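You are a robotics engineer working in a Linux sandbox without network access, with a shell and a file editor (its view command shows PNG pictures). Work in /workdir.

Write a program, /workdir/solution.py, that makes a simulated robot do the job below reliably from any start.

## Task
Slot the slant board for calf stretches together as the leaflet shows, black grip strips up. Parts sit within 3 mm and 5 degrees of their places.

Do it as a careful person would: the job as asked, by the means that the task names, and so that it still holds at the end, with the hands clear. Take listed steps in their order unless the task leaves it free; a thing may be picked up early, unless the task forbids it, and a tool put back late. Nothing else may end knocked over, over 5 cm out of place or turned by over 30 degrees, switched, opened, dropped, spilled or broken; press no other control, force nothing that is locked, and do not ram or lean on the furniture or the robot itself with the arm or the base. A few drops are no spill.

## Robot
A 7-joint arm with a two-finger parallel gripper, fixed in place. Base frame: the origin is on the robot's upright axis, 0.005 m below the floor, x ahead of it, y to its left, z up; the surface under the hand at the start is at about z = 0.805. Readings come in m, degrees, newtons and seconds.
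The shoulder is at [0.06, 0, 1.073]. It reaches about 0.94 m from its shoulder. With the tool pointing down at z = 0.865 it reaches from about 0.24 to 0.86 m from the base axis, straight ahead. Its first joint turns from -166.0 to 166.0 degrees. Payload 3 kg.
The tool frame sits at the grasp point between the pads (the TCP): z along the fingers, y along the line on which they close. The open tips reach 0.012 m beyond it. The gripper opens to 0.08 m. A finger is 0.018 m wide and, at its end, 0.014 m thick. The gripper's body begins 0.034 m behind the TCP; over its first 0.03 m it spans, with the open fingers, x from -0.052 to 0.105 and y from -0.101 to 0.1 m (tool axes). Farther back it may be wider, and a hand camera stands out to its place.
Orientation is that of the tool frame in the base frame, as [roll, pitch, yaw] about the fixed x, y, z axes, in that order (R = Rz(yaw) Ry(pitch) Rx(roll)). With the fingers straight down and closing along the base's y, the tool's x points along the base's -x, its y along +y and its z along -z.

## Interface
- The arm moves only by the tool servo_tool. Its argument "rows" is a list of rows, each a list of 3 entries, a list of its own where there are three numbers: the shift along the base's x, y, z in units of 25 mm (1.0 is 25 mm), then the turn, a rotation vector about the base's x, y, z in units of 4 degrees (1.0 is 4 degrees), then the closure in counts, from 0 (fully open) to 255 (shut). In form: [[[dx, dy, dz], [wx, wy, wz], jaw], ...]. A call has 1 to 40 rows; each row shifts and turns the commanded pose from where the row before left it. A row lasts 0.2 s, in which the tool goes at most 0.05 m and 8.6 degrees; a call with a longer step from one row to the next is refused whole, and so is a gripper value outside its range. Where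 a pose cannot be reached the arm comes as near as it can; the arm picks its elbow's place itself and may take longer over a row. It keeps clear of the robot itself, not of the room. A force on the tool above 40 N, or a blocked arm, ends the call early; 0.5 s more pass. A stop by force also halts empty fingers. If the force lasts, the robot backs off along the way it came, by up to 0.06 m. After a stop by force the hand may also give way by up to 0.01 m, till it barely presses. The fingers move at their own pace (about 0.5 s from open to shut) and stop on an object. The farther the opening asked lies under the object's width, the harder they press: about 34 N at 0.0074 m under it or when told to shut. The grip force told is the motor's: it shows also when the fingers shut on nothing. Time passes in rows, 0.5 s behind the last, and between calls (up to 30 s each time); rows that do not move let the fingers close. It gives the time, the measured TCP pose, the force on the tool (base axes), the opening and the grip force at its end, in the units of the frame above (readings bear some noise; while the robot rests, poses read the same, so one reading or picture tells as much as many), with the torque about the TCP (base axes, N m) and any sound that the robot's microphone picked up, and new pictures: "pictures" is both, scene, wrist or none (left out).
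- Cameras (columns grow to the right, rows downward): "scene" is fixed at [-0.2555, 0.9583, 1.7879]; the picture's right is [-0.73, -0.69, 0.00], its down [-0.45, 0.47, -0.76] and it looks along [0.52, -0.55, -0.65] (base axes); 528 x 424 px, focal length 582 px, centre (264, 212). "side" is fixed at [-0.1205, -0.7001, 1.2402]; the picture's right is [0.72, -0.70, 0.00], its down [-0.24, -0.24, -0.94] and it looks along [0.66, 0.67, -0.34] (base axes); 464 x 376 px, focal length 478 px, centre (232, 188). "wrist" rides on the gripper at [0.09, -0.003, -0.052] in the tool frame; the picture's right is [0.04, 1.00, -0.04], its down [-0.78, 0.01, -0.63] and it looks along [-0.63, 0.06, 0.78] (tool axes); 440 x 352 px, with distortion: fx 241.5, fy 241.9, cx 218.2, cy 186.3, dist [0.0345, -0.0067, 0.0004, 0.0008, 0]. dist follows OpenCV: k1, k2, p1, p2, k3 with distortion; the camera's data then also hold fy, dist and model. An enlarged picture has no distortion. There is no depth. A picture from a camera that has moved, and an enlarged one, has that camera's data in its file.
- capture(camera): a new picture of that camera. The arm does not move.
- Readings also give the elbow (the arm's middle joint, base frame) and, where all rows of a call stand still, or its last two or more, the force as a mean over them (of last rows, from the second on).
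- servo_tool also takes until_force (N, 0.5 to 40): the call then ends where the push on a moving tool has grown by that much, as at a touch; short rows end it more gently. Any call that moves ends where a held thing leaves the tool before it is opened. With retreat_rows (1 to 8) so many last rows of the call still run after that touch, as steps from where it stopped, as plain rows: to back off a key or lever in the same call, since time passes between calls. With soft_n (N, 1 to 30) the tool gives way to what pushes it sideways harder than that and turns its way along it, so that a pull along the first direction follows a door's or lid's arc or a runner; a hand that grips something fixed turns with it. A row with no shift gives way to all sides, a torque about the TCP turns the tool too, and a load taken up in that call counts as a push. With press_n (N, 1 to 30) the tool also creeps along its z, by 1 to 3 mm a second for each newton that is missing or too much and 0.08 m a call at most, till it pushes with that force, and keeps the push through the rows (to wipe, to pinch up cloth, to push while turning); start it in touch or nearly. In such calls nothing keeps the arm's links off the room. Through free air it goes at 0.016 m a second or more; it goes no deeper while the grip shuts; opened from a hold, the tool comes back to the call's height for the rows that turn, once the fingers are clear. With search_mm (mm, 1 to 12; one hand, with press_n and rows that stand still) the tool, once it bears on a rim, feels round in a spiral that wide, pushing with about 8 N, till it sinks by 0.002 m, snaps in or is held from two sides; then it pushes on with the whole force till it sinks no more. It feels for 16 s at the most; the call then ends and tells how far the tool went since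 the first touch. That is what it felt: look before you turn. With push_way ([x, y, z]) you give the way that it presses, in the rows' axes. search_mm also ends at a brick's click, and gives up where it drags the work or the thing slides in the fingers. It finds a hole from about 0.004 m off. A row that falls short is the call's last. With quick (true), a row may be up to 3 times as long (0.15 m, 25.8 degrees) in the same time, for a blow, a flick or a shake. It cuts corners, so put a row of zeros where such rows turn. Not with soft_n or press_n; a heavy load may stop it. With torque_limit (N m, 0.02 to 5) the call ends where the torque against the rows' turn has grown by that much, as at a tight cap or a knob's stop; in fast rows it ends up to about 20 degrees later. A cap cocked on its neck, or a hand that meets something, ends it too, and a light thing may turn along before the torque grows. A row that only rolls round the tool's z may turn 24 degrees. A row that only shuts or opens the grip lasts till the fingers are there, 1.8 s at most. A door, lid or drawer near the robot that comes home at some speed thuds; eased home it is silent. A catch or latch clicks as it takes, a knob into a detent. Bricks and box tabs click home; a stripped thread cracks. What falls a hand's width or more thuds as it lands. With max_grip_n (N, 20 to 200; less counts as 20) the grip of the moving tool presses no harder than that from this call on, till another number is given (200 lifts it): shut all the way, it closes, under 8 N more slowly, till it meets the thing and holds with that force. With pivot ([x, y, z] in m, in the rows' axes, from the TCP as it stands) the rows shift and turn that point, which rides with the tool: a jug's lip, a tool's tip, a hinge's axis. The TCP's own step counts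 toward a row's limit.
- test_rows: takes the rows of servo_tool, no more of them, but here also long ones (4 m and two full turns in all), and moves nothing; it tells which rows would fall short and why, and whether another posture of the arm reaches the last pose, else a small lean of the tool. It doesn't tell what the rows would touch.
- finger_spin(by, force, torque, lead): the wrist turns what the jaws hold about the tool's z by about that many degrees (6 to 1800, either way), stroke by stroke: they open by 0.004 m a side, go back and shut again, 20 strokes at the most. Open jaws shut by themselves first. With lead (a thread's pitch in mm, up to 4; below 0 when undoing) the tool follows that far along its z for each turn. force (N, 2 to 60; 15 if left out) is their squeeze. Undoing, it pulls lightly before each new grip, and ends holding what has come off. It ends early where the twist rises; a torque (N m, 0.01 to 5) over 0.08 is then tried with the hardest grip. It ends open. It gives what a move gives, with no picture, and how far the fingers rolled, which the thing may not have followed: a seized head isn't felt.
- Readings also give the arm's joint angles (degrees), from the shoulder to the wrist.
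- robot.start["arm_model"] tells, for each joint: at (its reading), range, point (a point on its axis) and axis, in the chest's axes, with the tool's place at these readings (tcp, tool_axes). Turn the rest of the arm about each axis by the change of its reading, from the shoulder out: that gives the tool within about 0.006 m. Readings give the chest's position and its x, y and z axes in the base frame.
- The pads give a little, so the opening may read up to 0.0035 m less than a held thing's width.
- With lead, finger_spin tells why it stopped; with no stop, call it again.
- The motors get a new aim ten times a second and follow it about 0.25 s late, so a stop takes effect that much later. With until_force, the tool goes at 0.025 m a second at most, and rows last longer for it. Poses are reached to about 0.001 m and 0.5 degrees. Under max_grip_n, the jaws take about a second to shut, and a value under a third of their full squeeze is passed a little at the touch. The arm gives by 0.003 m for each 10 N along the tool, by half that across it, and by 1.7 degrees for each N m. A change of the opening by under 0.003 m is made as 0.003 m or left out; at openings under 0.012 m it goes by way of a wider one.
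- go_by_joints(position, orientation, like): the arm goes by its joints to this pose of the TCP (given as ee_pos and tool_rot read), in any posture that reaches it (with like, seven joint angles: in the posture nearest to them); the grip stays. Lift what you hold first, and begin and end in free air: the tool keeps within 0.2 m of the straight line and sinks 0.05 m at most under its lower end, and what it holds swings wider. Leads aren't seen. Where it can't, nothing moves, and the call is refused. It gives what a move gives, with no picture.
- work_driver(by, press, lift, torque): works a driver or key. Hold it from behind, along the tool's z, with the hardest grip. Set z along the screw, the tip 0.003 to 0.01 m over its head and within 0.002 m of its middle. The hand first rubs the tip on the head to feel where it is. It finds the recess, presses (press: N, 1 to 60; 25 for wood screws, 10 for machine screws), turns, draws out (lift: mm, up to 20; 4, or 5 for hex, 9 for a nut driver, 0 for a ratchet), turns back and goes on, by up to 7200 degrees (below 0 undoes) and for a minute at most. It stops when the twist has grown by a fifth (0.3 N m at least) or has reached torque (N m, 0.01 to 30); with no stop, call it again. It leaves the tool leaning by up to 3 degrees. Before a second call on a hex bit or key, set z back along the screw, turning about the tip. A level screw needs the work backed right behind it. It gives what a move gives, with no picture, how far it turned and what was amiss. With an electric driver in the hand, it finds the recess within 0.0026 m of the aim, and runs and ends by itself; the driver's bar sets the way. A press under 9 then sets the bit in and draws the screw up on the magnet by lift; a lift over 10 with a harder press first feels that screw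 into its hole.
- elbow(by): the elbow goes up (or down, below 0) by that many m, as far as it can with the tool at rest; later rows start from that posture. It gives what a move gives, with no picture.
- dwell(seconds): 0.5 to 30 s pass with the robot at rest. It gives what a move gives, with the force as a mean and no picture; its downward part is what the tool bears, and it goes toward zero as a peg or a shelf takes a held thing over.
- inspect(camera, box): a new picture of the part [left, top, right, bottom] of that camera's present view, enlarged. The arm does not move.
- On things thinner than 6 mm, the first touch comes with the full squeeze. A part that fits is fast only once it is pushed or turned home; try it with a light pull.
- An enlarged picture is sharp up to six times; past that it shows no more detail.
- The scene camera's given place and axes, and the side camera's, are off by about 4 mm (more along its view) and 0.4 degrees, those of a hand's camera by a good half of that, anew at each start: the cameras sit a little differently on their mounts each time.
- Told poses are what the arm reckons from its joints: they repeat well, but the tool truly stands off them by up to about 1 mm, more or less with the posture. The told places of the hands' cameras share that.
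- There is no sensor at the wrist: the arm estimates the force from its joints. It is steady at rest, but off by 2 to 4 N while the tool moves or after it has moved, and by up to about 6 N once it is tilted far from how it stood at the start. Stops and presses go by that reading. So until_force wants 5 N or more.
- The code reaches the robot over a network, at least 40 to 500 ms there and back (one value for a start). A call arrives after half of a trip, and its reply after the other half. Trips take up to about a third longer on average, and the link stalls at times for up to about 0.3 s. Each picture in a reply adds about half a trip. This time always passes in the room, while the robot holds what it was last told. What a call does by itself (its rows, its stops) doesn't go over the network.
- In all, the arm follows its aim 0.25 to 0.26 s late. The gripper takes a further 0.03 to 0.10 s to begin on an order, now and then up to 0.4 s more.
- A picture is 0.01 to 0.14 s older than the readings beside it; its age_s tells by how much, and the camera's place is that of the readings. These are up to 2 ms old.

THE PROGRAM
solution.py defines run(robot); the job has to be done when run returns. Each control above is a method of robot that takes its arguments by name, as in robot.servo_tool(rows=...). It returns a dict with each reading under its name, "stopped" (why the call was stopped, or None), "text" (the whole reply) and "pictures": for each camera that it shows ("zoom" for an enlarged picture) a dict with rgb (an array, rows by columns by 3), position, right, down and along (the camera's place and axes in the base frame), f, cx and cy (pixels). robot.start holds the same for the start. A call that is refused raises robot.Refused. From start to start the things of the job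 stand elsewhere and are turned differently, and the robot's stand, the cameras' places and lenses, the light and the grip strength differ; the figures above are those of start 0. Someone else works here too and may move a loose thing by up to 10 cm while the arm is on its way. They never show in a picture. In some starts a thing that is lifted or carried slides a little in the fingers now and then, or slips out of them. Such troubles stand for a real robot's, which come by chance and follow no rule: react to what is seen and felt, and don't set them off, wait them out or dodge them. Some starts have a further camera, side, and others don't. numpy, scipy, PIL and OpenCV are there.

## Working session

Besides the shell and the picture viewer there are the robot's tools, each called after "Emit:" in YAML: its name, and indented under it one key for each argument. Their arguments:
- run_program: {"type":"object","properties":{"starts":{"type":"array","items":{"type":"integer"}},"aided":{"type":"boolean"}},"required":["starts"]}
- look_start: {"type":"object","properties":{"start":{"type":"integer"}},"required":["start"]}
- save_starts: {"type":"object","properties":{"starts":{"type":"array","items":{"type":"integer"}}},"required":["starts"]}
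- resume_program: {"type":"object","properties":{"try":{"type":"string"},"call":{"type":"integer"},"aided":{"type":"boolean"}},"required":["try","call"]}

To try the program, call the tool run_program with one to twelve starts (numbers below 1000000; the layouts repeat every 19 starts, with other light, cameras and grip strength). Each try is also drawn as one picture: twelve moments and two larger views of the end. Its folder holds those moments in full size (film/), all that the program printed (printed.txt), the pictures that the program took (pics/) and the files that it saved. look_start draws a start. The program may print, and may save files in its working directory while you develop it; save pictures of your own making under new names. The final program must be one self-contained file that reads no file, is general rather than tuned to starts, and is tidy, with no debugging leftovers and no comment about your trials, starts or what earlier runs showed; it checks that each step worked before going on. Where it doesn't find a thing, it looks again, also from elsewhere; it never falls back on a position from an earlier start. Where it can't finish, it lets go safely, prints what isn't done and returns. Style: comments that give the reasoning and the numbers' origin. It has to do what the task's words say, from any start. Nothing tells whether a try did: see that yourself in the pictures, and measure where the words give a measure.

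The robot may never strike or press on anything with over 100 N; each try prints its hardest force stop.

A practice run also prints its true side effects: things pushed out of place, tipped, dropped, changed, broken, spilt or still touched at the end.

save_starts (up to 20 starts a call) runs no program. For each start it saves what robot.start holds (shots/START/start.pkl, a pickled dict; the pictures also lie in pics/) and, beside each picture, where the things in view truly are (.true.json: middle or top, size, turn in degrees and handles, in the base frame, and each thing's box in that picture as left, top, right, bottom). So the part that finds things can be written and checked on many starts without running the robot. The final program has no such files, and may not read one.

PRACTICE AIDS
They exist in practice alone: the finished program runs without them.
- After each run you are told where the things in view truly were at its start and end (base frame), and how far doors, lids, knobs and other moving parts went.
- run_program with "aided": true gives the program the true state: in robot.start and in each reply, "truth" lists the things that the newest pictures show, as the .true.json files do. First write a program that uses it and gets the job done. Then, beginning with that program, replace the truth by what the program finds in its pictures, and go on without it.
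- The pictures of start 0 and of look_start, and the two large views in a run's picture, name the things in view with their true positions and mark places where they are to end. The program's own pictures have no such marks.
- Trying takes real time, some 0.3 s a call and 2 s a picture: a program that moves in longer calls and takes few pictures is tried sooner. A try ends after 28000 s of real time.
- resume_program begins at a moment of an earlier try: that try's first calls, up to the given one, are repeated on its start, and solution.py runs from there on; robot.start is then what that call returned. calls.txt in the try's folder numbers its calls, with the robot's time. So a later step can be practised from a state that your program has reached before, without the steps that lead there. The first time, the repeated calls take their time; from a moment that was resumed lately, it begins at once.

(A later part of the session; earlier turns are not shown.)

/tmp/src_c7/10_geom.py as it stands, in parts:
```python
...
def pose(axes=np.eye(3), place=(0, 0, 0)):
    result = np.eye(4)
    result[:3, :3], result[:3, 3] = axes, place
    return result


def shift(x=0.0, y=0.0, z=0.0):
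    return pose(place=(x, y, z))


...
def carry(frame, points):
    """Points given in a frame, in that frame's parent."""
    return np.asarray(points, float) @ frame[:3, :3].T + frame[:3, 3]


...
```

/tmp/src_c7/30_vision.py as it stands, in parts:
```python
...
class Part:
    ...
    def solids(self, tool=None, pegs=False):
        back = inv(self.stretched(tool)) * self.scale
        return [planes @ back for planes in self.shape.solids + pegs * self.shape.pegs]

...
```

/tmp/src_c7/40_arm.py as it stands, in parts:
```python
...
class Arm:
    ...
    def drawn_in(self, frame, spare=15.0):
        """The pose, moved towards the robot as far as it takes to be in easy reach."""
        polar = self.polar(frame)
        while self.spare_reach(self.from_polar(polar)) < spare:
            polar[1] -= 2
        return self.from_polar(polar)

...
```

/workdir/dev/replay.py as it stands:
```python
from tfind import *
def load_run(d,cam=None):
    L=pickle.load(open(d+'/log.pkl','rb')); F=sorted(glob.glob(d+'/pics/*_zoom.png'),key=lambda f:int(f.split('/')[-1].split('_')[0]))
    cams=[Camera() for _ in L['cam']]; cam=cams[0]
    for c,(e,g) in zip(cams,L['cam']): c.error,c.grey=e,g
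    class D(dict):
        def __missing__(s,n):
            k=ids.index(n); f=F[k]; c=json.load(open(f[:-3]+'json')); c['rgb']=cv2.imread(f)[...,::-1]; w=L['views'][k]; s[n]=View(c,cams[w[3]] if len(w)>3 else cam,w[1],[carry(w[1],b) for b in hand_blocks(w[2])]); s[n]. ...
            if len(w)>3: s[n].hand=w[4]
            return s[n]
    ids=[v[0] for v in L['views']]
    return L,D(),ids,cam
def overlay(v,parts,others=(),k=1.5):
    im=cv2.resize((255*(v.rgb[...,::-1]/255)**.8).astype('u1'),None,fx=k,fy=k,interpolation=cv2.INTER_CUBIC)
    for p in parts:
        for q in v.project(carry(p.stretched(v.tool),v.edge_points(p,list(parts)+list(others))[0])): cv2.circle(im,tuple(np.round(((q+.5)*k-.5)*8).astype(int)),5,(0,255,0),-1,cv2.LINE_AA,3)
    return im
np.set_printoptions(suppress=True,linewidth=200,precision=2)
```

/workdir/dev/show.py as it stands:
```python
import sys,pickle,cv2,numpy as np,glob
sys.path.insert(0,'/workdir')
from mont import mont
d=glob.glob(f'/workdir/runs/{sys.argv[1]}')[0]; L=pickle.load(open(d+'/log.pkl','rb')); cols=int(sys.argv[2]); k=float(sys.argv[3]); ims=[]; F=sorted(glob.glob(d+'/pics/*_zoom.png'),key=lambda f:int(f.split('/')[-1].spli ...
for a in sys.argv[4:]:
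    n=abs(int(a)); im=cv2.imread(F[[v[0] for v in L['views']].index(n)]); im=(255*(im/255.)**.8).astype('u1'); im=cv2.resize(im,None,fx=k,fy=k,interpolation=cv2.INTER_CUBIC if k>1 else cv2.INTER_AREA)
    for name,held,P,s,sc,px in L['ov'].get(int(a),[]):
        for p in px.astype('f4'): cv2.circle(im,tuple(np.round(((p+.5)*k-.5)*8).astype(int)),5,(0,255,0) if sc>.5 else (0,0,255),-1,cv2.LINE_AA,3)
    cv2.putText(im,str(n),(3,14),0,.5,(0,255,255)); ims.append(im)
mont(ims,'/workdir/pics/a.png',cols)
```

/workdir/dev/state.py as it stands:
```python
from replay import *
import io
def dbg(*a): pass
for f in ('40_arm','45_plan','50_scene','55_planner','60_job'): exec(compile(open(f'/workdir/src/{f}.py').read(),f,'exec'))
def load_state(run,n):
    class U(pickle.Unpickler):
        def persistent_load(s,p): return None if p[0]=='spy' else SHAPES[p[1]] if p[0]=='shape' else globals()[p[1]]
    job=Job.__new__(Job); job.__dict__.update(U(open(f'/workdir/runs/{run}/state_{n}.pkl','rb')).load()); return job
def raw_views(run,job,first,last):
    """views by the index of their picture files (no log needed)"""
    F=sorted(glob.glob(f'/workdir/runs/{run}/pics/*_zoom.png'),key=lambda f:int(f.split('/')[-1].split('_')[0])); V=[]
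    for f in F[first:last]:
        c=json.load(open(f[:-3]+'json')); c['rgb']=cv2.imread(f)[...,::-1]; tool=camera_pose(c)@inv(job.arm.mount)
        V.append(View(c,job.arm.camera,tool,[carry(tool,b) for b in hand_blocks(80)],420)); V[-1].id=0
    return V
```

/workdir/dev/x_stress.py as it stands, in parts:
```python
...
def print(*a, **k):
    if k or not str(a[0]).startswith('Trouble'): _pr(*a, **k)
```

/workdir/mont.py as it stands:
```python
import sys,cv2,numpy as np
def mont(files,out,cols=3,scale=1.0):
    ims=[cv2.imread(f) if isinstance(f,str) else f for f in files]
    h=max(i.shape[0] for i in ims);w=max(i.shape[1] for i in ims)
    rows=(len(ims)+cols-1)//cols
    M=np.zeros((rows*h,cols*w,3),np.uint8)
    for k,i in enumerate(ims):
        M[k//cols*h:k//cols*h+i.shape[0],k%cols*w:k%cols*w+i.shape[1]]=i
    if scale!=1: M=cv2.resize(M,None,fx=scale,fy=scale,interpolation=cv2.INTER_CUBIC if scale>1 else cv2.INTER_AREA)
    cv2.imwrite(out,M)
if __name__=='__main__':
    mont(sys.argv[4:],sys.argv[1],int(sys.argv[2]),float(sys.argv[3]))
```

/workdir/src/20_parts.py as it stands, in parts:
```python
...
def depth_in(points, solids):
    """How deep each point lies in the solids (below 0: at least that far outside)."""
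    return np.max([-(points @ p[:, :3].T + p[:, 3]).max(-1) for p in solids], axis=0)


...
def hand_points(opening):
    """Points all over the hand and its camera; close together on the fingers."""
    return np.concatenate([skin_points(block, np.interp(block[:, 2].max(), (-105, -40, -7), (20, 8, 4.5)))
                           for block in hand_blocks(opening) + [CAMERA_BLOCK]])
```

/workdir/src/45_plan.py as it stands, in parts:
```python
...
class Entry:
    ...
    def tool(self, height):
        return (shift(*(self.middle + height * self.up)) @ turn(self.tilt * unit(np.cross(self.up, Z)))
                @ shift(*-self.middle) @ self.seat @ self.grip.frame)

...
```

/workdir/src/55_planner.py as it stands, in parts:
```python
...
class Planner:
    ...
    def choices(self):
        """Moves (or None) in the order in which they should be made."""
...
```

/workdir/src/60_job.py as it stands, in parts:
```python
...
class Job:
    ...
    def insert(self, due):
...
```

Emit:
run_program:
  starts: [100,101,102,103,104,105]
  aided: true

```text
start 100: the program ran to its end; ended at 2896 s after 1435 calls; force stops 0; side effects: spray tipped; spray was pushed out of place; picture: runs/024_start100/film.png
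truly, at the start (base frame, m): base plate middle [0.525, 0.199, 0.804], turned -85.0 degrees; low cross rib middle [0.531, -0.013, 0.834], turned 93.0 degrees; tall cross rib middle [0.534, -0.079, 0.854], turned 93.0 degrees; wedge side middle [0.685, 0.204, 0.871], turned 100.0 degrees; wedge side middle [0.755, 0.216, 0.871], turned 100.0 degrees; heel bar middle [0.546, -0.125, 0.82], turned 104.0 degrees; tread slat middle [0.472, 0.66, 0.808], turned 41.0 degrees; tread slat middle [0.47, 0.537, 0.811], turned 88.0 degrees; tread slat middle [0.49, 0.48, 0.811], turned 89.0 degrees; tread slat middle [0.474, 0.424, 0.811], turned 92.0 degrees; tread slat middle [0.556, -0.234, 0.811], turned -120.0 degrees; rib board middle [0.536, -0.115, 0.805], turned -87.0 degrees; add key middle [0.72, -0.145, 0.853], slid to -0.0 (shut 0.0, open 0.002); start key middle [0.723, -0.185, 0.853], slid to -0.0 (shut 0.0, open 0.002); clear key middle [0.727, -0.225, 0.853], slid to -0.0 (shut 0.0, open 0.002); hold timer middle [0.717, -0.186, 0.823], turned -85.0 degrees
truly, at the end (base frame, m): base plate middle [0.525, 0.199, 0.804], turned -85.0 degrees; low cross rib middle [0.52, 0.25, 0.832], turned 94.0 degrees; tall cross rib middle [0.532, 0.113, 0.852], turned 94.0 degrees; wedge side middle [0.469, 0.195, 0.883], turned -85.0 degrees; wedge side middle [0.581, 0.203, 0.883], turned -85.0 degrees; heel bar middle [0.514, 0.322, 0.871], turned 94.0 degrees; tread slat middle [0.526, 0.186, 0.911], turned -86.0 degrees; tread slat middle [0.522, 0.233, 0.894], turned 94.0 degrees; tread slat middle [0.518, 0.281, 0.876], turned 94.0 degrees; tread slat middle [0.485, -0.421, 0.876], turned 60.0 degrees; tread slat middle [0.53, 0.138, 0.929], turned 94.0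 degrees
truly, parts that move: add key slides from 0 (shut) to 2 (open) mm: -0 at the start, -0 to -0 on the way, -0 at the end; start key slides from 0 (shut) to 2 (open) mm: -0 at the start, -0 to -0 on the way, -0 at the end; clear key slides from 0 (shut) to 2 (open) mm: -0 at the start, -0 to -0 on the way, -0 at the end; mat spray trigger turns from 0 (shut) to 20 (open) degrees: -0 at the start, -0 to -0 on the way, -0 at the end; middle bench drawer slides from 0 (shut) to 360 (open) mm: 0 at the start, 0 to 0 on the way, 0 at the end; right bench drawer slides from 0 (shut) to 360 (open) mm: 46.1 at the start, 46.1 to 46.1 on the way, 46.1 at the end; left bench drawer slides from 0 (shut) to 360 (open) mm: 0 at the start, 0 to 0 on the way, 0 at the end
Not done. Still to be put in: slat

start 101: the program ran to its end; ended at 1643 s after 898 calls; force stops 0; side effects: sb heel on the floor; picture: runs/024_start101/film.png
truly, at the start (base frame, m): base plate middle [0.517, 0.173, 0.808], turned -82.0 degrees; low cross rib middle [0.543, -0.029, 0.836], turned 99.0 degrees; tall cross rib middle [0.551, -0.091, 0.855], turned 98.0 degrees; wedge side middle [0.701, 0.242, 0.871], turned 96.0 degrees; wedge side middle [0.768, 0.249, 0.871], turned 96.0 degrees; heel bar middle [0.578, -0.176, 0.823], turned -79.0 degrees; tread slat middle [0.519, 0.665, 0.811], turned 144.0 degrees; tread slat middle [0.52, 0.529, 0.814], turned 89.0 degrees; tread slat middle [0.476, 0.468, 0.814], turned 98.0 degrees; tread slat middle [0.512, 0.387, 0.814], turned 74.0 degrees; tread slat middle [0.568, -0.327, 0.806], turned 108.0 degrees; rib board middle [0.556, -0.124, 0.809], turned -82.0 degrees; add key middle [0.746, -0.134, 0.857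], slid to -0.0 (shut 0.0, open 0.002); start key middle [0.752, -0.173, 0.857], slid to -0.0 (shut 0.0, open 0.002); hold timer middle [0.746, -0.174, 0.828], turned -81.0 degrees; clear key middle [0.758, -0.213, 0.857], slid to -0.0 (shut 0.0, open 0.002)
truly, at the end (base frame, m): base plate middle [0.517, 0.173, 0.808], turned -82.0 degrees; low cross rib middle [0.51, 0.221, 0.834], turned 98.0 degrees; tall cross rib middle [0.527, 0.092, 0.853], turned 98.0 degrees; wedge side middle [0.464, 0.166, 0.883], turned -82.0 degrees; wedge side middle [0.569, 0.18, 0.882], turned -82.0 degrees; heel bar middle [0.179, 0.381, 0.011], turned -91.0 degrees; tread slat middle [0.519, 0.665, 0.811], turned 144.0 degrees; tread slat middle [0.52, 0.529, 0.814], turned 89.0 degrees; tread slat middle [0.476, 0.468, 0.814], turned 98.0 degrees; tread slat middle [0.737, -0.008, 0.806], turned 150.0 degrees; tread slat middle [0.568, -0.327, 0.806], turned 108.0 degrees
truly, parts that move: add key slides from 0 (shut) to 2 (open) mm: -0 at the start, -0 to -0 on the way, -0 at the end; start key slides from 0 (shut) to 2 (open) mm: -0 at the start, -0 to -0 on the way, -0 at the end; clear key slides from 0 (shut) to 2 (open) mm: -0 at the start, -0 to -0 on the way, -0 at the end; mat spray trigger turns from 0 (shut) to 20 (open) degrees: -0 at the start, -0 to -0 on the way, -0 at the end; middle bench drawer slides from 0 (shut) to 360 (open) mm: 0 at the start, 0 to 0 on the way, 0 at the end; left bench drawer slides from 0 (shut) to 360 (open) mm: 0 at the start, 0 to 0 on the way, 0 at the end
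Not done. Still to be put in: heel bar, slat, slat, slat, slat, slat

start 102: the program ran to its end; ended at 1022 s after 541 calls; force stops 0; side effects: none; picture: runs/024_start102/film.png
truly, at the start (base frame, m): base plate middle [0.443, 0.066, 0.801], turned -91.0 degrees; low cross rib middle [0.485, -0.123, 0.826], turned 87.0 degrees; tall cross rib middle [0.48, -0.209, 0.847], turned 83.0 degrees; wedge side middle [0.664, 0.052, 0.862], turned 97.0 degrees; wedge side middle [0.729, 0.059, 0.862], turned 97.0 degrees; heel bar middle [0.457, -0.254, 0.815], turned 75.0 degrees; tread slat middle [0.486, 0.551, 0.804], turned 59.0 degrees; tread slat middle [0.458, 0.437, 0.807], turned 82.0 degrees; tread slat middle [0.468, 0.358, 0.807], turned 93.0 degrees; tread slat middle [0.497, 0.29, 0.807], turned 99.0 degrees; tread slat middle [0.515, -0.478, 0.799], turned 84.0 degrees; tread board middle [0.479, 0.384, 0.796], turned -86.0 degrees
truly, at the end (base frame, m): base plate middle [0.437, 0.069, 0.801], turned -94.0 degrees; low cross rib middle [0.44, 0.116, 0.827], turned 87.0 degrees; tall cross rib middle [0.432, -0.01, 0.845], turned 87.0 degrees; wedge side middle [0.386, 0.072, 0.873], turned -93.0 degrees; wedge side middle [0.488, 0.066, 0.873], turned -93.0 degrees; heel bar middle [0.45, 0.252, 0.812], turned 94.0 degrees; tread slat middle [0.486, 0.552, 0.804], turned 59.0 degrees; tread slat middle [0.458, 0.437, 0.807], turned 82.0 degrees; tread slat middle [0.456, -0.573, 0.799], turned -75.0 degrees; tread slat middle [0.656, 0.289, 0.799], turned 30.0 degrees; tread slat middle [0.515, -0.478, 0.799], turned 84.0 degrees
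truly, parts that move: add key slides from 0 (shut) to 2 (open) mm: -0 at the start, -0 to -0 on the way, -0 at the end; start key slides from 0 (shut) to 2 (open) mm: -0 at the start, -0 to -0 on the way, -0 at the end; clear key slides from 0 (shut) to 2 (open) mm: -0 at the start, -0 to -0 on the way, -0 at the end; mat spray trigger turns from 0 (shut) to 20 (open) degrees: -0 at the start, -0 to -0 on the way, -0 at the end; middle bench drawer slides from 0 (shut) to 360 (open) mm: 0 at the start, 0 to 0 on the way, 0 at the end; right bench drawer slides from 0 (shut) to 360 (open) mm: 60.5 at the start, 60.5 to 60.5 on the way, 60.5 at the end; log book cover turns from 0 (shut) to 178 (open) degrees: -0 at the start, -0 to -0 on the way, -0 at the end
Not done. Still to be put in: heel bar, slat, slat, slat, slat, slat

start 103: the program ran to its end; ended at 1065 s after 526 calls; force stops 0; side effects: none; picture: runs/024_start103/film.png
truly, at the start (base frame, m): base plate middle [0.357, 0.324, 0.805], turned -52.0 degrees; low cross rib middle [0.478, 0.151, 0.834], turned 135.0 degrees; tall cross rib middle [0.523, 0.106, 0.853], turned 136.0 degrees; wedge side middle [0.477, 0.434, 0.869], turned 130.0 degrees; wedge side middle [0.53, 0.477, 0.869], turned 130.0 degrees; heel bar middle [0.56, 0.052, 0.82], turned 116.0 degrees; tread slat middle [0.013, 0.73, 0.804], turned -65.0 degrees; tread slat middle [0.104, 0.556, 0.811], turned -46.0 degrees; tread slat middle [0.141, 0.508, 0.811], turned 126.0 degrees; tread slat middle [0.179, 0.463, 0.811], turned 130.0 degrees; tread slat middle [0.595, -0.037, 0.811], turned 134.0 degrees; tread board middle [0.128, 0.55, 0.8], turned -49.0 degrees; wedge board middle [0.504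, 0.455, 0.807], turned -50.0 degrees; yoga block middle [0.274, 0.797, 0.834], turned 12.0 degrees; slant board leaflet middle [0.633, 0.622, 0.928], turned -54.0 degrees
truly, at the end (base frame, m): base plate middle [0.303, 0.315, 0.805], turned -52.0 degrees; low cross rib middle [0.272, 0.354, 0.832], turned 129.0 degrees; tall cross rib middle [0.354, 0.25, 0.851], turned 129.0 degrees; wedge side middle [0.261, 0.282, 0.881], turned -51.0 degrees; wedge side middle [0.345, 0.349, 0.881], turned -51.0 degrees; heel bar middle [0.229, 0.408, 0.869], turned 129.0 degrees; tread slat middle [0.34, 0.269, 0.925], turned -51.0 degrees; tread slat middle [0.282, 0.341, 0.891], turned -51.0 degrees; tread slat middle [0.253, 0.377, 0.874], turned 129.0 degrees; tread slat middle [0.368, 0.233, 0.941], turned -51.0 degrees; tread slat middle [0.311, 0.305, 0.908], turned 129.0 degrees; tread board middle [0.128, 0.55, 0.8], turned -49.0 degrees; wedge board middle [0.504, 0.455, 0.807], turned -50.0 degrees; middle bench drawer middle [0.417, 0.4, 0.664], slid to 0.0 (shut 0.0, open 0.36); yoga block middle [0.274, 0.797, 0.834], turned 12.0 degrees
truly, parts that move: add key slides from 0 (shut) to 2 (open) mm: -0 at the start, -0 to -0 on the way, -0 at the end; mat spray trigger turns from 0 (shut) to 20 (open) degrees: -0 at the start, -0 to -0 on the way, -0 at the end; start key slides from 0 (shut) to 2 (open) mm: -0 at the start, -0 to -0 on the way, -0 at the end; clear key slides from 0 (shut) to 2 (open) mm: -0 at the start, -0 to -0 on the way, -0 at the end; middle bench drawer slides from 0 (shut) to 360 (open) mm: 0 at the start, 0 to 0 on the way, 0 at the end; right bench drawer slides from 0 (shut) to 360 (open) mm: 0 at the start, 0 to 0 on the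 way, 0 at the end; left bench drawer slides from 0 (shut) to 360 (open) mm: 0 at the start, 0 to 0 on the way, 0 at the end
The slant board is put together.

start 104: the program ran to its end; ended at 1392 s after 756 calls; force stops 6, the hardest at 117 N; side effects: none; picture: runs/024_start104/film.png
truly, at the start (base frame, m): base plate middle [0.527, 0.077, 0.814], turned -79.0 degrees; low cross rib middle [0.53, -0.133, 0.842], turned 86.0 degrees; tall cross rib middle [0.526, -0.196, 0.861], turned 86.0 degrees; wedge side middle [0.684, 0.096, 0.877], turned 93.0 degrees; wedge side middle [0.752, 0.099, 0.877], turned 93.0 degrees; heel bar middle [0.507, -0.248, 0.828], turned 70.0 degrees; tread slat middle [0.456, 0.598, 0.818], turned -159.0 degrees; tread slat middle [0.532, 0.459, 0.82], turned 76.0 degrees; tread slat middle [0.505, 0.389, 0.82], turned -102.0 degrees; tread slat middle [0.512, 0.335, 0.82], turned 80.0 degrees; tread slat middle [0.522, -0.376, 0.818], turned -158.0 degrees; tread board middle [0.519, 0.427, 0.808], turned -91.0 degrees; wedge board middle [0.718, 0.097, 0.816], turned -87.0 degrees
truly, at the end (base frame, m): base plate middle [0.525, 0.075, 0.814], turned -79.0 degrees; low cross rib middle [0.516, 0.123, 0.84], turned 100.0 degrees; tall cross rib middle [0.541, -0.006, 0.859], turned 101.0 degrees; wedge side middle [0.473, 0.065, 0.889], turned -79.0 degrees; wedge side middle [0.578, 0.085, 0.889], turned -79.0 degrees; heel bar middle [0.504, 0.191, 0.877], turned 101.0 degrees; tread slat middle [0.545, -0.028, 0.949], turned 100.0 degrees; tread slat middle [0.528, 0.062, 0.916], turned 101.0 degrees; tread slat middle [0.519, 0.107, 0.899], turned -79.0 degrees; tread slat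 middle [0.511, 0.152, 0.882], turned 101.0 degrees; tread slat middle [0.537, 0.017, 0.932], turned -79.0 degrees; tread board middle [0.519, 0.427, 0.808], turned -91.0 degrees; wedge board middle [0.718, 0.097, 0.816], turned -87.0 degrees; middle bench drawer middle [0.61, 0.09, 0.672], slid to 0.0 (shut 0.0, open 0.36); yoga block middle [0.782, 0.511, 0.842], turned -7.0 degrees; slant board leaflet middle [0.919, 0.08, 0.937], turned -84.0 degrees
truly, parts that move: add key slides from 0 (shut) to 2 (open) mm: -0 at the start, -0 to -0 on the way, -0 at the end; mat spray trigger turns from 0 (shut) to 20 (open) degrees: -0 at the start, -0 to -0 on the way, -0 at the end; middle bench drawer slides from 0 (shut) to 360 (open) mm: 0 at the start, 0 to 0 on the way, 0 at the end; start key slides from 0 (shut) to 2 (open) mm: -0 at the start, -0 to -0 on the way, -0 at the end; clear key slides from 0 (shut) to 2 (open) mm: -0 at the start, -0 to -0 on the way, -0 at the end; right bench drawer slides from 0 (shut) to 360 (open) mm: 0 at the start, 0 to 0 on the way, 0 at the end; left bench drawer slides from 0 (shut) to 360 (open) mm: 0 at the start, 0 to 0 on the way, 0 at the end
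The slant board is put together.

start 105: the program ran to its end; ended at 789 s after 490 calls; force stops 0; side effects: none; picture: runs/024_start105/film.png
truly, at the start (base frame, m): base plate middle [0.457, 0.355, 0.814], turned -41.0 degrees; low cross rib middle [0.603, 0.207, 0.842], turned 131.0 degrees; tall cross rib middle [0.645, 0.159, 0.861], turned 131.0 degrees; wedge side middle [0.547, 0.471, 0.877], turned 131.0 degrees; wedge side middle [0.599, 0.516, 0.877], turned 131.0 degrees; heel bar middle [0.647, 0.075, 0.828], turned 146.0 degrees; tread slat middle [0.065, 0.658, 0.818], turned 52.0 degrees; tread slat middle [0.189, 0.633, 0.82], turned -35.0 degrees; tread slat middle [0.222, 0.559, 0.82], turned 145.0 degrees; tread slat middle [0.278, 0.534, 0.82], turned 137.0 degrees; tread slat middle [0.823, 0.066, 0.818], turned -123.0 degrees; tread board middle [0.219, 0.599, 0.808], turned -48.0 degrees; wedge board middle [0.573, 0.494, 0.816], turned -49.0 degrees
truly, at the end (base frame, m): base plate middle [0.457, 0.355, 0.814], turned -41.0 degrees; low cross rib middle [0.42, 0.387, 0.84], turned 140.0 degrees; tall cross rib middle [0.52, 0.301, 0.859], turned 139.0 degrees; wedge side middle [0.423, 0.314, 0.889], turned -41.0 degrees; wedge side middle [0.492, 0.396, 0.889], turned -41.0 degrees; heel bar middle [0.367, 0.432, 0.877], turned 140.0 degrees; tread slat middle [0.537, 0.287, 0.949], turned -41.0 degrees; tread slat middle [0.467, 0.347, 0.916], turned -40.0 degrees; tread slat middle [0.432, 0.377, 0.899], turned 140.0 degrees; tread slat middle [0.398, 0.406, 0.883], turned 139.0 degrees; tread slat middle [0.502, 0.317, 0.933], turned -40.0 degrees; tread board middle [0.219, 0.599, 0.808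], turned -48.0 degrees; wedge board middle [0.573, 0.494, 0.816], turned -49.0 degrees; middle bench drawer middle [0.502, 0.43, 0.672], slid to 0.0 (shut 0.0, open 0.36); slant board leaflet middle [0.733, 0.624, 0.937], turned -49.0 degrees; yoga block middle [0.35, 0.853, 0.842], turned 85.0 degrees
truly, parts that move: add key slides from 0 (shut) to 2 (open) mm: -0 at the start, -0 to -0 on the way, -0 at the end; start key slides from 0 (shut) to 2 (open) mm: -0 at the start, -0 to -0 on the way, -0 at the end; middle bench drawer slides from 0 (shut) to 360 (open) mm: 0 at the start, 0 to 0 on the way, 0 at the end; mat spray trigger turns from 0 (shut) to 20 (open) degrees: -0 at the start, -0 to -0 on the way, -0 at the end; clear key slides from 0 (shut) to 2 (open) mm: -0 at the start, -0 to -0 on the way, -0 at the end; right bench drawer slides from 0 (shut) to 360 (open) mm: 0 at the start, 0 to 0 on the way, 0 at the end; left bench drawer slides from 0 (shut) to 360 (open) mm: 0 at the start, 0 to 0 on the way, 0 at the end
The slant board is put together.
```

```bash
cd /workdir; cat > dev/ev.sh <<'E'
#!/bin/bash
# ev.sh RUN : compact event list with call numbers
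awk '/^ +#/{n=$1} /^=====/{s=$2" "$3; st=$(NF-2)} /^(TROUBLE|DRAG|TESTDROP|found .* False|Traceback)/ && !/TROUBLE TEST/{print n, "[" st "]", $0}' /workdir/runs/$1/trace.txt | sed -E 's/ +/ /g; s/\[ /[/g; s/TROUBLE (the )?//; s/([0-9]{2,})\.[0-9]*/\1/g' | cut -c1-${2:-110}
E
chmod +x dev/ev.sh; for s in 104 102; do echo == $s; dev/ev.sh 024_start$s; done
```

```text
== 104
#175 [174] TESTDROP [630 77 1105]
#189 [178] found wedge False 0.78 [741 56 835] [-0.01 -1. 0.03] 180
#239 [234] arm stopped on its way (stopped in row 14: the force on the tool passed its limit at 40 N (the read
#246 [241] arm stopped on its way (stopped in row 14: the force on the tool passed its limit at 67 N (the read
#253 [248] arm stopped on its way (stopped in row 15: the force on the tool passed its limit at 68 N (the read
#260 [255] arm stopped on its way (stopped in row 14: the force on the tool passed its limit at 117 N (the rea
#267 [262] arm stopped on its way (stopped in row 14: the force on the tool passed its limit at 44 N (the read
#274 [269] arm stopped on its way (stopped in row 14: the force on the tool passed its limit at 40 N (the read
#279 [276] wedge is not where it was seen
#288 [281] found wedge False 0.72 [432 -606 811] [-0.02 1. 0.06] 283
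#319 [318] TESTDROP [637 -265 1101]
#329 [322] found slat False 0.57 [466 -397 815] [0.04 -0.12 -0.99] 324
#333 [322] found wedge False 0.7 [652 -458 811] [0.03 1. -0.06] 324
#348 [347] slat has turned in the fingers
#354 [353] slat has turned in the fingers
#392 [390] wedge has turned in the fingers
#456 [451] heel bar is not where it was seen
#531 [530] slat has turned in the fingers
#651 [644] TESTDROP [524 82 977]
#662 [655] found slat False 0.79 [528 62 916] [0.01 -0.36 0.93] 657
== 102
#130 [127] TESTDROP [369 44 1031]
#144 [133] found wedge False 0.75 [391 89 916] [0.23 -0.02 0.97] 135
#165 [158] TESTDROP [387 46 999]
#179 [168] found wedge False 0.79 [402 87 919] [0.28 0.42 0.86] 170
#267 [262] TESTDROP [442 177 950]
#278 [271] found heel bar False 0.82 [448 251 812] [0.01 -0.68 -0.74] 273
#362 [339] no heel bar is to be had
#387 [364] no heel bar is to be had
#412 [389] no heel bar is to be had
#437 [414] no heel bar is to be had
#462 [439] no heel bar is to be had
#487 [464] no heel bar is to be had
#513 [489] no heel bar is to be had
#538 [515] no heel bar is to be had
```

```bash
cd /workdir; cat dev/tr.sh; awk '/^ +#225 /{f=1} /^ +#248 /{f=0} f' runs/024_start104/trace.txt | sed -E 's/ +/ /g; s/\[ /[/g; s/ lag .*//' | cut -c1-330; grep -E "^ +#260 " runs/024_start104/trace.txt | cut -c1-600
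```

```text
#!/bin/bash
# tr.sh RUN FROMPATTERN [N]  : compact trace
sed -n "/$2/,\$p" /workdir/runs/$1/trace.txt | sed -E 's/ q \[[^]]*\]//; s/ +/ /g; s/\[ /[/g; s/the force on the tool changed by as much as was asked; the commanded pose now lies on the row.s line, as far along as the tool got/TOUCH/' | cut -c1-${4:-330} | head -${3:-60}
 #225 t399 10 {'until_force': 9} [740.6 88.9 842.4] F [-0.5, 1.7, 0.9] w 80.0 0.1 q [8 47 1 78 -9 67 -23]
 #226 t401 2 [740.8 89.1 842.6] F [-0.8, 2.3, 0.7] w 74.8 31.0 q [8 47 1 78 -9 67 -23]
 #227 t402 3 [740.6 89.1 872.8] F [0.0, 1.7, -0.8] w 74.8 31.3 q [8 45 1 78 -9 69 -24]
===== wedge 3 held 227 cpu 68
 #228 t408 28 [478.6 -477.2 1160.4] F [-0.4, 5.6, -6.9] w 74.8 30.4 q [-73 38 10 66 57 116 -115]
hold 0.79 [0.79] [0.42 0.55 0.42 -1.12 1.04 0.45] [229]
 #230 t410 7 [477.5 -477.5 995.7] F [-0.5, 3.7, -6.2] w 74.8 30.6 q [-72 46 8 75 52 106 -131]
 #231 t412 8 {'until_force': 8} [477.5 -477.9 959.7] F [0.8, 5.3, -7.3] w 74.8 31.0 q [-71 49 8 75 51 104 -133]
 #232 t415 13 {'until_force': 6} [477.7 -477.7 951.4] F [-0.7, 4.8, -2.8] w 74.8 31.0 q [-71 50 8 74 51 104 -133] stopped in row 8: the force on the tool changed by as much as was asked; the commanded pose now lies on the row's line, as far along as the tool got
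lowered [0.1 -0.14 -0.03] [0.71 0.75 0.21]
 #233 t416 2 [477. -477.2 951.2] F [-0.8, 4.1, -4.3] w 80.0 0.0 q [-71 49 8 75 51 104 -133]
 #234 t417 5 [454.4 -514.9 962.8] F [1.1, 5.9, -3.7] w 80.0 0.0 q [-74 54 8 64 50 110 -130]
===== wedge 3 234 cpu 68
 #235 t425 33 [526.1 -433.3 1093.7] F [-0.6, -0.4, 0.9] w 80.0 0.1 q [-54 7 11 110 -1 47 -179]
 #237 t427 6 [451.2 -515. 1094.8] F [-0.6, 2.4, 1.7] w 80.0 0.1 q [-60 8 7 108 2 48 -192]
track wedge 0.8 [-0.32 2.14 0.29 0.74 -0.14 -0.02] [236, 238]
refresh slat 0.71 [0.11 0.18 0.21 -0.4 -0.09 -0.19]
grip wedge [-34.85 -0. 2.41 0. 37. -0. ] roll 0.0 w 11.65 27.65 14.82 [-47.06 664.79 943.12 196.31 -9.25 31.53 0. ] (array([566., -504., 869.]), array([0., 0., 1.]))
 #239 t433 16 [499.9 -464.6 1062.7] F [-1.5, 4.6, 0.8] w 27.5 0.1 q [-47 45 7 50 -12 116 -192] stops so far: 1, the hardest at 40 N stopped in row 14: the force on the tool passed its limit at 40 N (the readings are from after the stop); the commanded pose is now the measured one
TROUBLE the arm stopped on its way (stopped in row 14: the force on the tool passed its limit at 40 N (the readings are from after the stop); the commanded pose is now the measured one)
 #240 t434 3 [499.9 -464.6 1062.8] F [-1.7, 4.4, -0.1] w 27.5 0.0 q [-47 45 7 50 -12 116 -192] stops so far: 1, the hardest at 40 N
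 #241 t436 5 [503.8 -458.8 1099.7] F [-0.8, 2.5, -1.1] w 27.5 0.2 q [-46 48 7 39 -12 124 -193] stops so far: 1, the hardest at 40 N
===== wedge 3 241 cpu 72
 #242 t440 12 [526. -431.7 1094.6] F [0.0, -0.7, 1.8] w 80.0 0.0 q [-52 6 9 111 -1 47 -179] stops so far: 1, the hardest at 40 N
 #244 t441 6 [453.2 -514. 1094.6] F [-0.7, 0.9, -0.5] w 80.0 0.1 q [-58 8 5 108 2 48 -192] stops so far: 1, the hardest at 40 N
track wedge 0.81 [0.35 -0.05 -0.19 0. -0.06 0.08] [243, 245]
refresh slat 0.69 [0.1 0.04 0.06 -0.22 -0.04 -0.01]
grip wedge [-34.85 -0. 2.41 0. 37. -0. ] roll 0.0 w 11.65 27.65 15.18 [-47.07 664.61 942.84 196.34 -9.17 31.49 0. ] (array([566., -504., 869.]), array([0., 0., 1.]))
 #246 t448 15 [499.6 -463. 1063.7] F [-1.3, 4.6, 2.8] w 27.5 0.1 q [-47 45 6 50 -11 116 -192] stops so far: 2, the hardest at 67 N stopped in row 14: the force on the tool passed its limit at 67 N (the readings are from after the stop); the commanded pose is now the measured one
TROUBLE the arm stopped on its way (stopped in row 14: the force on the tool passed its limit at 67 N (the readings are from after the stop); the commanded pose is now the measured one)
 #247 t449 3 [499.6 -463. 1063.8] F [-1.7, 4.8, 0.3] w 27.5 0.1 q [-47 45 6 50 -11 116 -192] stops so far: 2, the hardest at 67 N
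   #260 t477 16  [ 498.8 -463.  1064.2] F [-1.5, 4.3, 2.6] w 27.1 0.0 q [ -45   44    3   50   -9  116 -193] stops so far: 4, the hardest at 117 N stopped in row 14: the force on the tool passed its limit at 117 N (the readings are from after the stop); the commanded pose is now the measured one lag [0. 0. 0.] [-0.  0. -0.]
```

View /workdir/runs/024_start104/film.png

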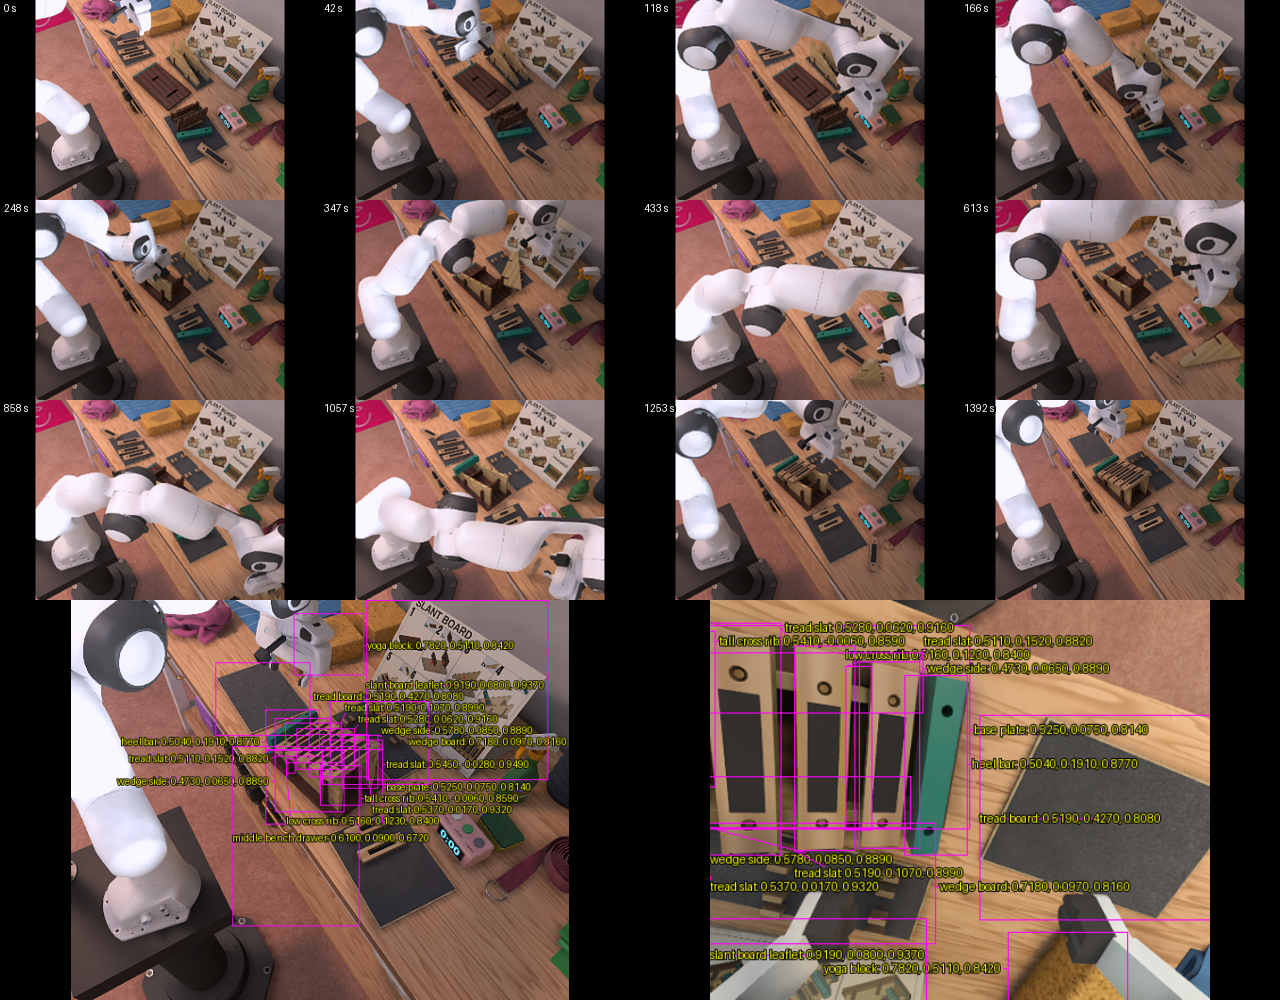

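```bash
cd /workdir/dev; ls ../runs/024_start104/film | head -20 | tr '\n' ' '; cat > /tmp/t.py <<'E'
import sys; sys.path.insert(0,'/workdir/dev')
from state import *
np.set_printoptions(precision=1,suppress=True,linewidth=200)
job=load_state('024_start104',241); sc=job.scene; P=job.planner
m=next(filter(None,P.choices())); tool=m.part.pose@m.grip.rolled; print(m.part.pose, tool, m.grip.frame,sep='\n')
g=job.arm.drawn_in(tool@shift(z=-45),2)
for dz in range(0,140,10):
    own=hand_points(28); d=depth_in(carry(shift(z=dz)@g,own),m.part.solids(pegs=True)); print(round(g[2,3]+dz),round(d.max(),1),own[d.argmax()],end=' | ')
E
python3 /tmp/t.py; python3 -c "
import cv2,glob
f=sorted(glob.glob('/workdir/runs/024_start104/film/*'));print(f[6]);im=cv2.imread(f[6]);cv2.imwrite('/workdir/pics/a.png',cv2.resize(im[120:,250:],None,fx=2,fy=2,interpolation=cv2.INTER_CUBIC))"
```

```text
00_0s.png 01_42s.png 02_118s.png 03_166s.png 04_248s.png 05_347s.png 06_433s.png 07_613s.png 08_858s.png 09_1057s.png 10_1253s.png 11_1392s.png [[   0.     0.5    0.9  451.2]
 [  -0.     0.9   -0.5 -450. ]
 [  -1.    -0.     0.   930.8]
 [   0.     0.     0.     1. ]]
[[   0.7   -0.5   -0.5  512.8]
 [  -0.4   -0.9    0.3 -486.6]
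 [  -0.5    0.    -0.8  943.1]
 [   0.     0.     0.     1. ]]
[[  0.5   0.    0.8 -12.2]
 [  0.   -1.    0.    0. ]
 [  0.8   0.   -0.5  71.7]
 [  0.    0.    0.    1. ]]
981 -3.3 [-9. 14. 12.] | 991 -5.7 [-9. 14. 12.] | 1001 -7.2 [-6.  14.   2.5] | 1011 -5.3 [-9. 14. 12.] | 1021 -5.3 [-9. 14. 12.] | 1031 -9.6 [-6. 14. 12.] | 1041 -11.8 [-9. 14. 12.] | 1051 -14.7 [-9. 14. 12.] | 1061 -18.2 [-9.  21.2 12. ] | 1071 -21.6 [-9.  28.5 12. ] | 1081 -25.1 [ -9.  -21.2  12. ] | 1091 -28.5 [-9.  28.5 12. ] | 1101 -34.5 [ -6. -14.  12.] | 1111 -40.8 [  0.  -21.2  12. ] | /workdir/runs/024_start104/film/06_433s.png
```

View /workdir/pics/a.png

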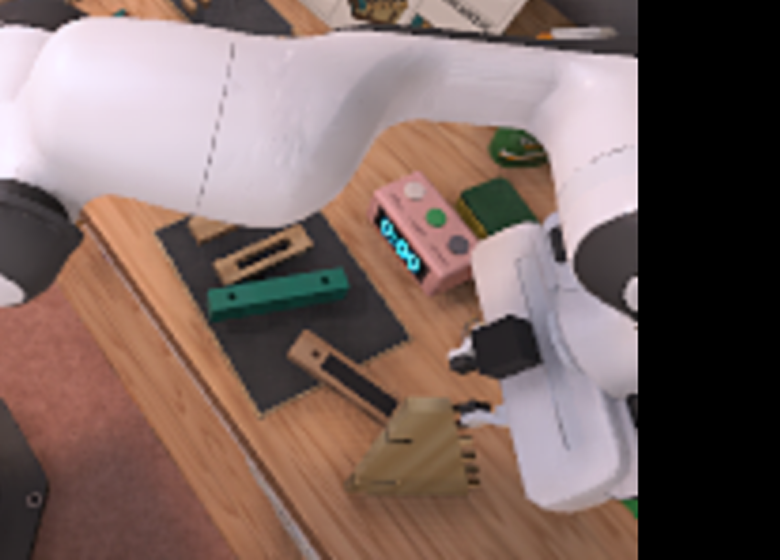

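```bash
cd /workdir; for s in 100 101; do echo == $s; dev/ev.sh 024_start$s 90 | awk '{k=$0; sub(/^#[0-9]+ \[[0-9]+\] /,"",k); if(k!=p) print; p=k}' | head -48; done; cd dev; python3 show.py 024_start102 2 1 -273 -277
```

```text
== 100
#349 [348] part has slipped out of the fingers
#350 [348] TESTDROP [554 -234 988]
#372 [371] TESTDROP [524 186 1012]
#382 [375] found slat False 0.79 [544 213 912] [0. 0.94 0.34] 377
#421 [420] part has slipped out of the fingers
#430 [423] found slat False 0.75 [538 214 914] [0. -0.65 0.76] 425
#507 [506] TESTDROP [484 -358 998 ]
#528 [527] TESTDROP [537 118 1014]
#538 [531] found slat False 0.6 [514 277 836] [0.04 -0.99 -0.13] 533
#542 [531] found slat False 0.54 [561 61 833] [-0. -1. -0.08] 533
#637 [628] slat is not in the fingers
#647 [639] found slat False 0.57 [801 -569 803] [0.14 -0.9 0.41] 642
#675 [639] found slat False 0.57 [432 931 820] [-0.16 -0.78 -0.61] 654
#679 [639] found slat False 0.53 [514 -472 805] [0. 1. -0.02] 654
#684 [639] found slat False 0.53 [410 873 897] [-0.77 -0.03 -0.63] 654
#713 [639] found slat False 0.64 [484 -420 876] [-1. 0. -0.] 692
#727 [639] slat is not in the fingers
#737 [729] found slat False 0.54 [800 -566 809 ] [0.09 -0.91 0.41] 732
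#741 [729] found slat False 0.49 [703 -185 817] [0.22 0.87 -0.44] 732
#745 [729] found slat False 0.48 [582 -359 955] [-0.22 0.89 -0.41] 732
#773 [729] found slat False 0.59 [402 916 860] [-0.43 -0.68 -0.59] 752
#777 [729] found slat False 0.57 [431 931 821] [-0.16 -0.78 -0.6 ] 752
#781 [729] found slat False 0.53 [581 858 809] [0. -0.86 0.5 ] 752
#809 [729] found slat False 0.61 [485 -421 875] [-1. 0. -0.] 788
#823 [729] slat is not in the fingers
#833 [825] found slat False 0.57 [809 -568 802 ] [0.09 -0.91 0.4 ] 828
#837 [825] found slat False 0.51 [449 -784 790] [-0.03 -1. -0.07] 828
#865 [825] found slat False 0.56 [433 936 814] [-0.16 -0.78 -0.6 ] 844
#869 [825] found slat False 0.53 [392 921 860] [-0.28 -0.73 -0.62] 844
#873 [825] found slat False 0.51 [582 846 808] [-0.03 -0.86 0.51] 844
#901 [825] found slat False 0.61 [485 -420 875] [-1. 0. -0.01] 880
#915 [825] slat is not in the fingers
#925 [917] found slat False 0.56 [803 -568 804] [0.1 -0.91 0.4 ] 920
#953 [917] found slat False 0.59 [416 885 880] [0.76 -0.08 0.64] 932
#957 [917] found slat False 0.53 [516 -495 797] [-0.03 1. 0.05] 932
#962 [917] found slat False 0.53 [445 857 881] [0.78 -0.06 -0.63] 932
#991 [917] found slat False 0.61 [485 -420 876] [-1. 0. -0.01] 970
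#1005 [917] slat is not in the fingers
#1015 [1007] found slat False 0.56 [805 -568 804] [0.09 -0.91 0.41] 1010
#1019 [1007] found slat False 0.5 [450 -794 786 ] [-0.01 -1. -0.05] 1010
#1047 [1007] found slat False 0.59 [417 866 895] [-0.77 -0.03 -0.64] 1026
#1051 [1007] found slat False 0.52 [550 1144 819] [-0.2 -0.83 0.52] 1026
#1055 [1007] found slat False 0.52 [513 -465 798] [-0.07 -1. -0.05] 1026
#1084 [1007] found slat False 0.57 [320 899 813] [-0.01 1. 0.05] 1063
#1088 [1007] found slat False 0.5 [503 -334 800] [0.01 -1. 0.05] 1063
#1093 [1007] found slat False 0.49 [410 717 800] [-0.1 -0.99 -0.03] 1063
#1121 [1007] found slat False 0.58 [484 -421 874] [1. 0. -0.] 1100
#1125 [1007] no slat is to be had
== 101
#242 [241] TESTDROP [592 -108 1028]
#263 [262] TESTDROP [506 282 1028]
#321 [266] found heel bar False 0.5 [841 -377 934] [0.57 -0.43 0.69] 300
#349 [266] no heel bar is to be had
#423 [351] found heel bar False 0.49 [847 100 994] [-0.78 0.62 0.11] 402
#427 [351] no heel bar is to be had
#500 [429] found heel bar False 0.49 [372 930 866 ] [-0.59 -0.76 0.25] 479
#504 [429] no heel bar is to be had
#554 [507] found heel bar False 0.48 [812 329 889] [0.84 0.01 -0.54] 533
#582 [507] found heel bar False 0.49 [612 830 832] [0.25 -0.88 -0.4 ] 561
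#586 [507] no heel bar is to be had
#612 [589] found heel bar False 0.5 [603 946 843] [0.62 -0.65 0.45] 591
#664 [589] no heel bar is to be had
#689 [666] found heel bar False 0.48 [613 924 819] [0.16 -0.89 0.42] 668
#693 [666] found heel bar False 0.48 [844 161 880] [-0.85 -0.19 0.49] 668
#745 [666] no heel bar is to be had
#770 [747] found heel bar False 0.51 [867 154 867] [-0.85 -0.38 -0.36] 749
#822 [747] no heel bar is to be had
```

View /workdir/pics/a.png

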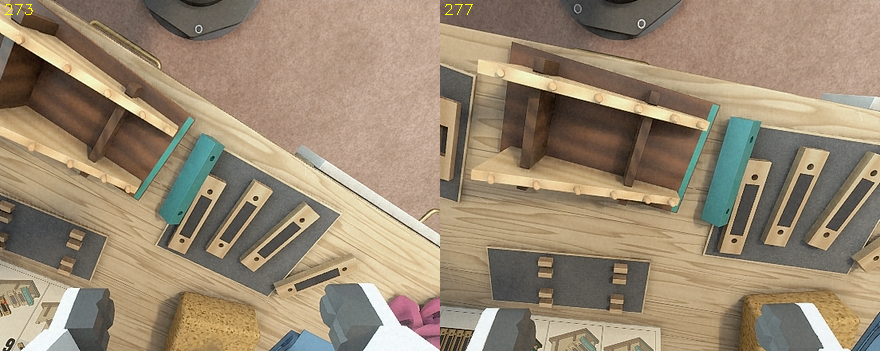

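```bash
cd /workdir; dev/tr.sh 024_start100 '#621 ' 26 200;  dev/tr.sh 024_start100 '#724 ' 6 200
```

```text
 #621 t1076 2 [528. 153.4 947.8] F [0.3, -0.3, -2.0] w 0.0 33.9 lag [-0.3 0.1 -0.4] [0.2 -0.4 -0. ]
 #622 t1077 2 [528.3 149. 960.5] F [1.6, -0.2, -1.4] w 0.0 34.4 lag [-0.3 0.4 -0.1] [0.2 -0.4 -0. ]
 #623 t1079 6 {'until_force': 10} [529.2 143.7 947.7] F [2.0, -0.6, 0.8] w 0.0 34.3 stopped in row 6: TOUCH lag [0. 0. 0.] [0. 0. 0.]
pressed [-0.26 -0.24 -0.16 -0.1 -0.23 0.21]
 #624 t1080 3 [527.5 159.7 989.7] F [1.7, -0.2, -0.6] w 0.0 34.2 lag [-0.6 0.6 -0.3] [-0.1 0.2 0.1]
===== slat 8 624 cpu 144
 #625 t1082 8 [547.6 90.2 1097.1] F [1.4, 0.1, -2.2] w 79.4 0.0 lag [0.3 0.3 0.2] [-0.1 -0. 0.1]
 #627 t1085 6 [543.5 200.9 1096.5] F [1.0, 1.0, -1.3] w 79.4 0.1 lag [-0.7 1.1 -0.4] [-0.2 -0. 0.1]
build 0.87 [-0.45 0.42 0.39 -0.01 -0. 0.13] [626, 628]
 wedge 0.86 [-0.74 -0.24 1.25 -0.06 0.02 0.45]
 wedge 0.9 [0.03 -0.18 0.57 -0.24 0.06 0.41]
 slat 0.96 [0.72 0.59 0.78 0.14 0.13 -0.25]
===== slat 9 628 cpu 145
 #629 t1092 30 [497.8 -369.8 1049.8] F [2.1, 1.1, 0.4] w 79.4 0.1 lag [-0.8 -0.6 1.4] [-0.2 -0.1 0.3]
 #631 t1094 6 [427.2 -453.9 1048.7] F [1.5, 0.7, -1.1] w 79.4 0.1 lag [-0.8 -0.4 0.3] [-0.1 -0. 0.2]
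track slat 0.86 [-0.44 0.62 0.37 0.03 -0.02 -0.02] [630, 632]
grip slat [24. -0. -4.38 0. -10. -0. ] roll 0 w 36.66 52.66 330.65 [-45.08 585.51 899.34 195.09 20.86 -77.25 0. ] None
 #633 t1097 17 [433.7 -409. 1040.8] F [1.9, -1.0, -0.1] w 52.6 0.0 out of reach, approached as far as the arm can: row 10 (row 10: joint 6, 7 at its end (1 is at the shoulder); short by 0.004 m and 3.
 #634 t1098 0 {'by': 0.2} [433.3 -409.1 1040.8] F [2.0, -1.1, -0.2] w 52.6 0.0 out of reach, approached as far as the arm can: row 1
track slat 0.66 [0.05 -0.54 -0.01 0.09 0.07 -0.28] [635]
 #636 t1100 30 {'until_force': 9} [434.3 -410.5 1037.8] F [1.7, -0.7, 1.3] w 52.6 0.1 out of reach, approached as far as the arm can: row 2 (row 2: joint 6, 7 at its end (1 is at the shoulder); short 
 #637 t1101 2 [434.3 -410.5 1037.8] F [1.9, -0.6, 1.3] w 0.0 33.6 lag [-39. 4.8 138.4] [9.4 14.4 -1.3]
TROUBLE the slat is not in the fingers
 #638 t1102 3 [434.3 -410.5 1037.8] F [1.8, -0.7, 1.2] w 0.0 33.7 lag [-39. 4.8 138.4] [9.4 14.4 -1.3]
 #639 t1103 2 [434.3 -410.5 1037.8] F [1.9, -0.7, 1.3] w 10.1 0.1 lag [-39. 4.8 138.4] [9.4 14.4 -1.3]
===== slat 9 639 cpu 145
 #724 t1306 0 {'by': 0.2} [434. -409.3 1039.3] F [1.2, 0.2, -0.5] w 47.0 0.1 out of reach, approached as far as the arm can: row 1
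track slat 0.72 [0.27 0.26 -0.08 -0.01 -0.07 -0.22] [725]
 #726 t1307 30 {'until_force': 9} [435.3 -410.1 1036.1] F [1.4, -1.0, -0.1] w 47.0 0.1 out of reach, approached as far as the arm can: row 2 (row 2: joint 6, 7 at its end (1 is at the shoulder); short
 #727 t1308 2 [435.1 -410.1 1036.1] F [1.4, -0.9, -0.1] w 0.0 24.0 lag [-38.3 5.2 136.8] [9.4 14.5 -1.3]
TROUBLE the slat is not in the fingers
 #728 t1309 3 [435.2 -410.1 1036.1] F [1.4, -0.9, -0.1] w 0.0 24.1 lag [-38.2 5.2 136.8] [9.4 14.5 -1.3]
```

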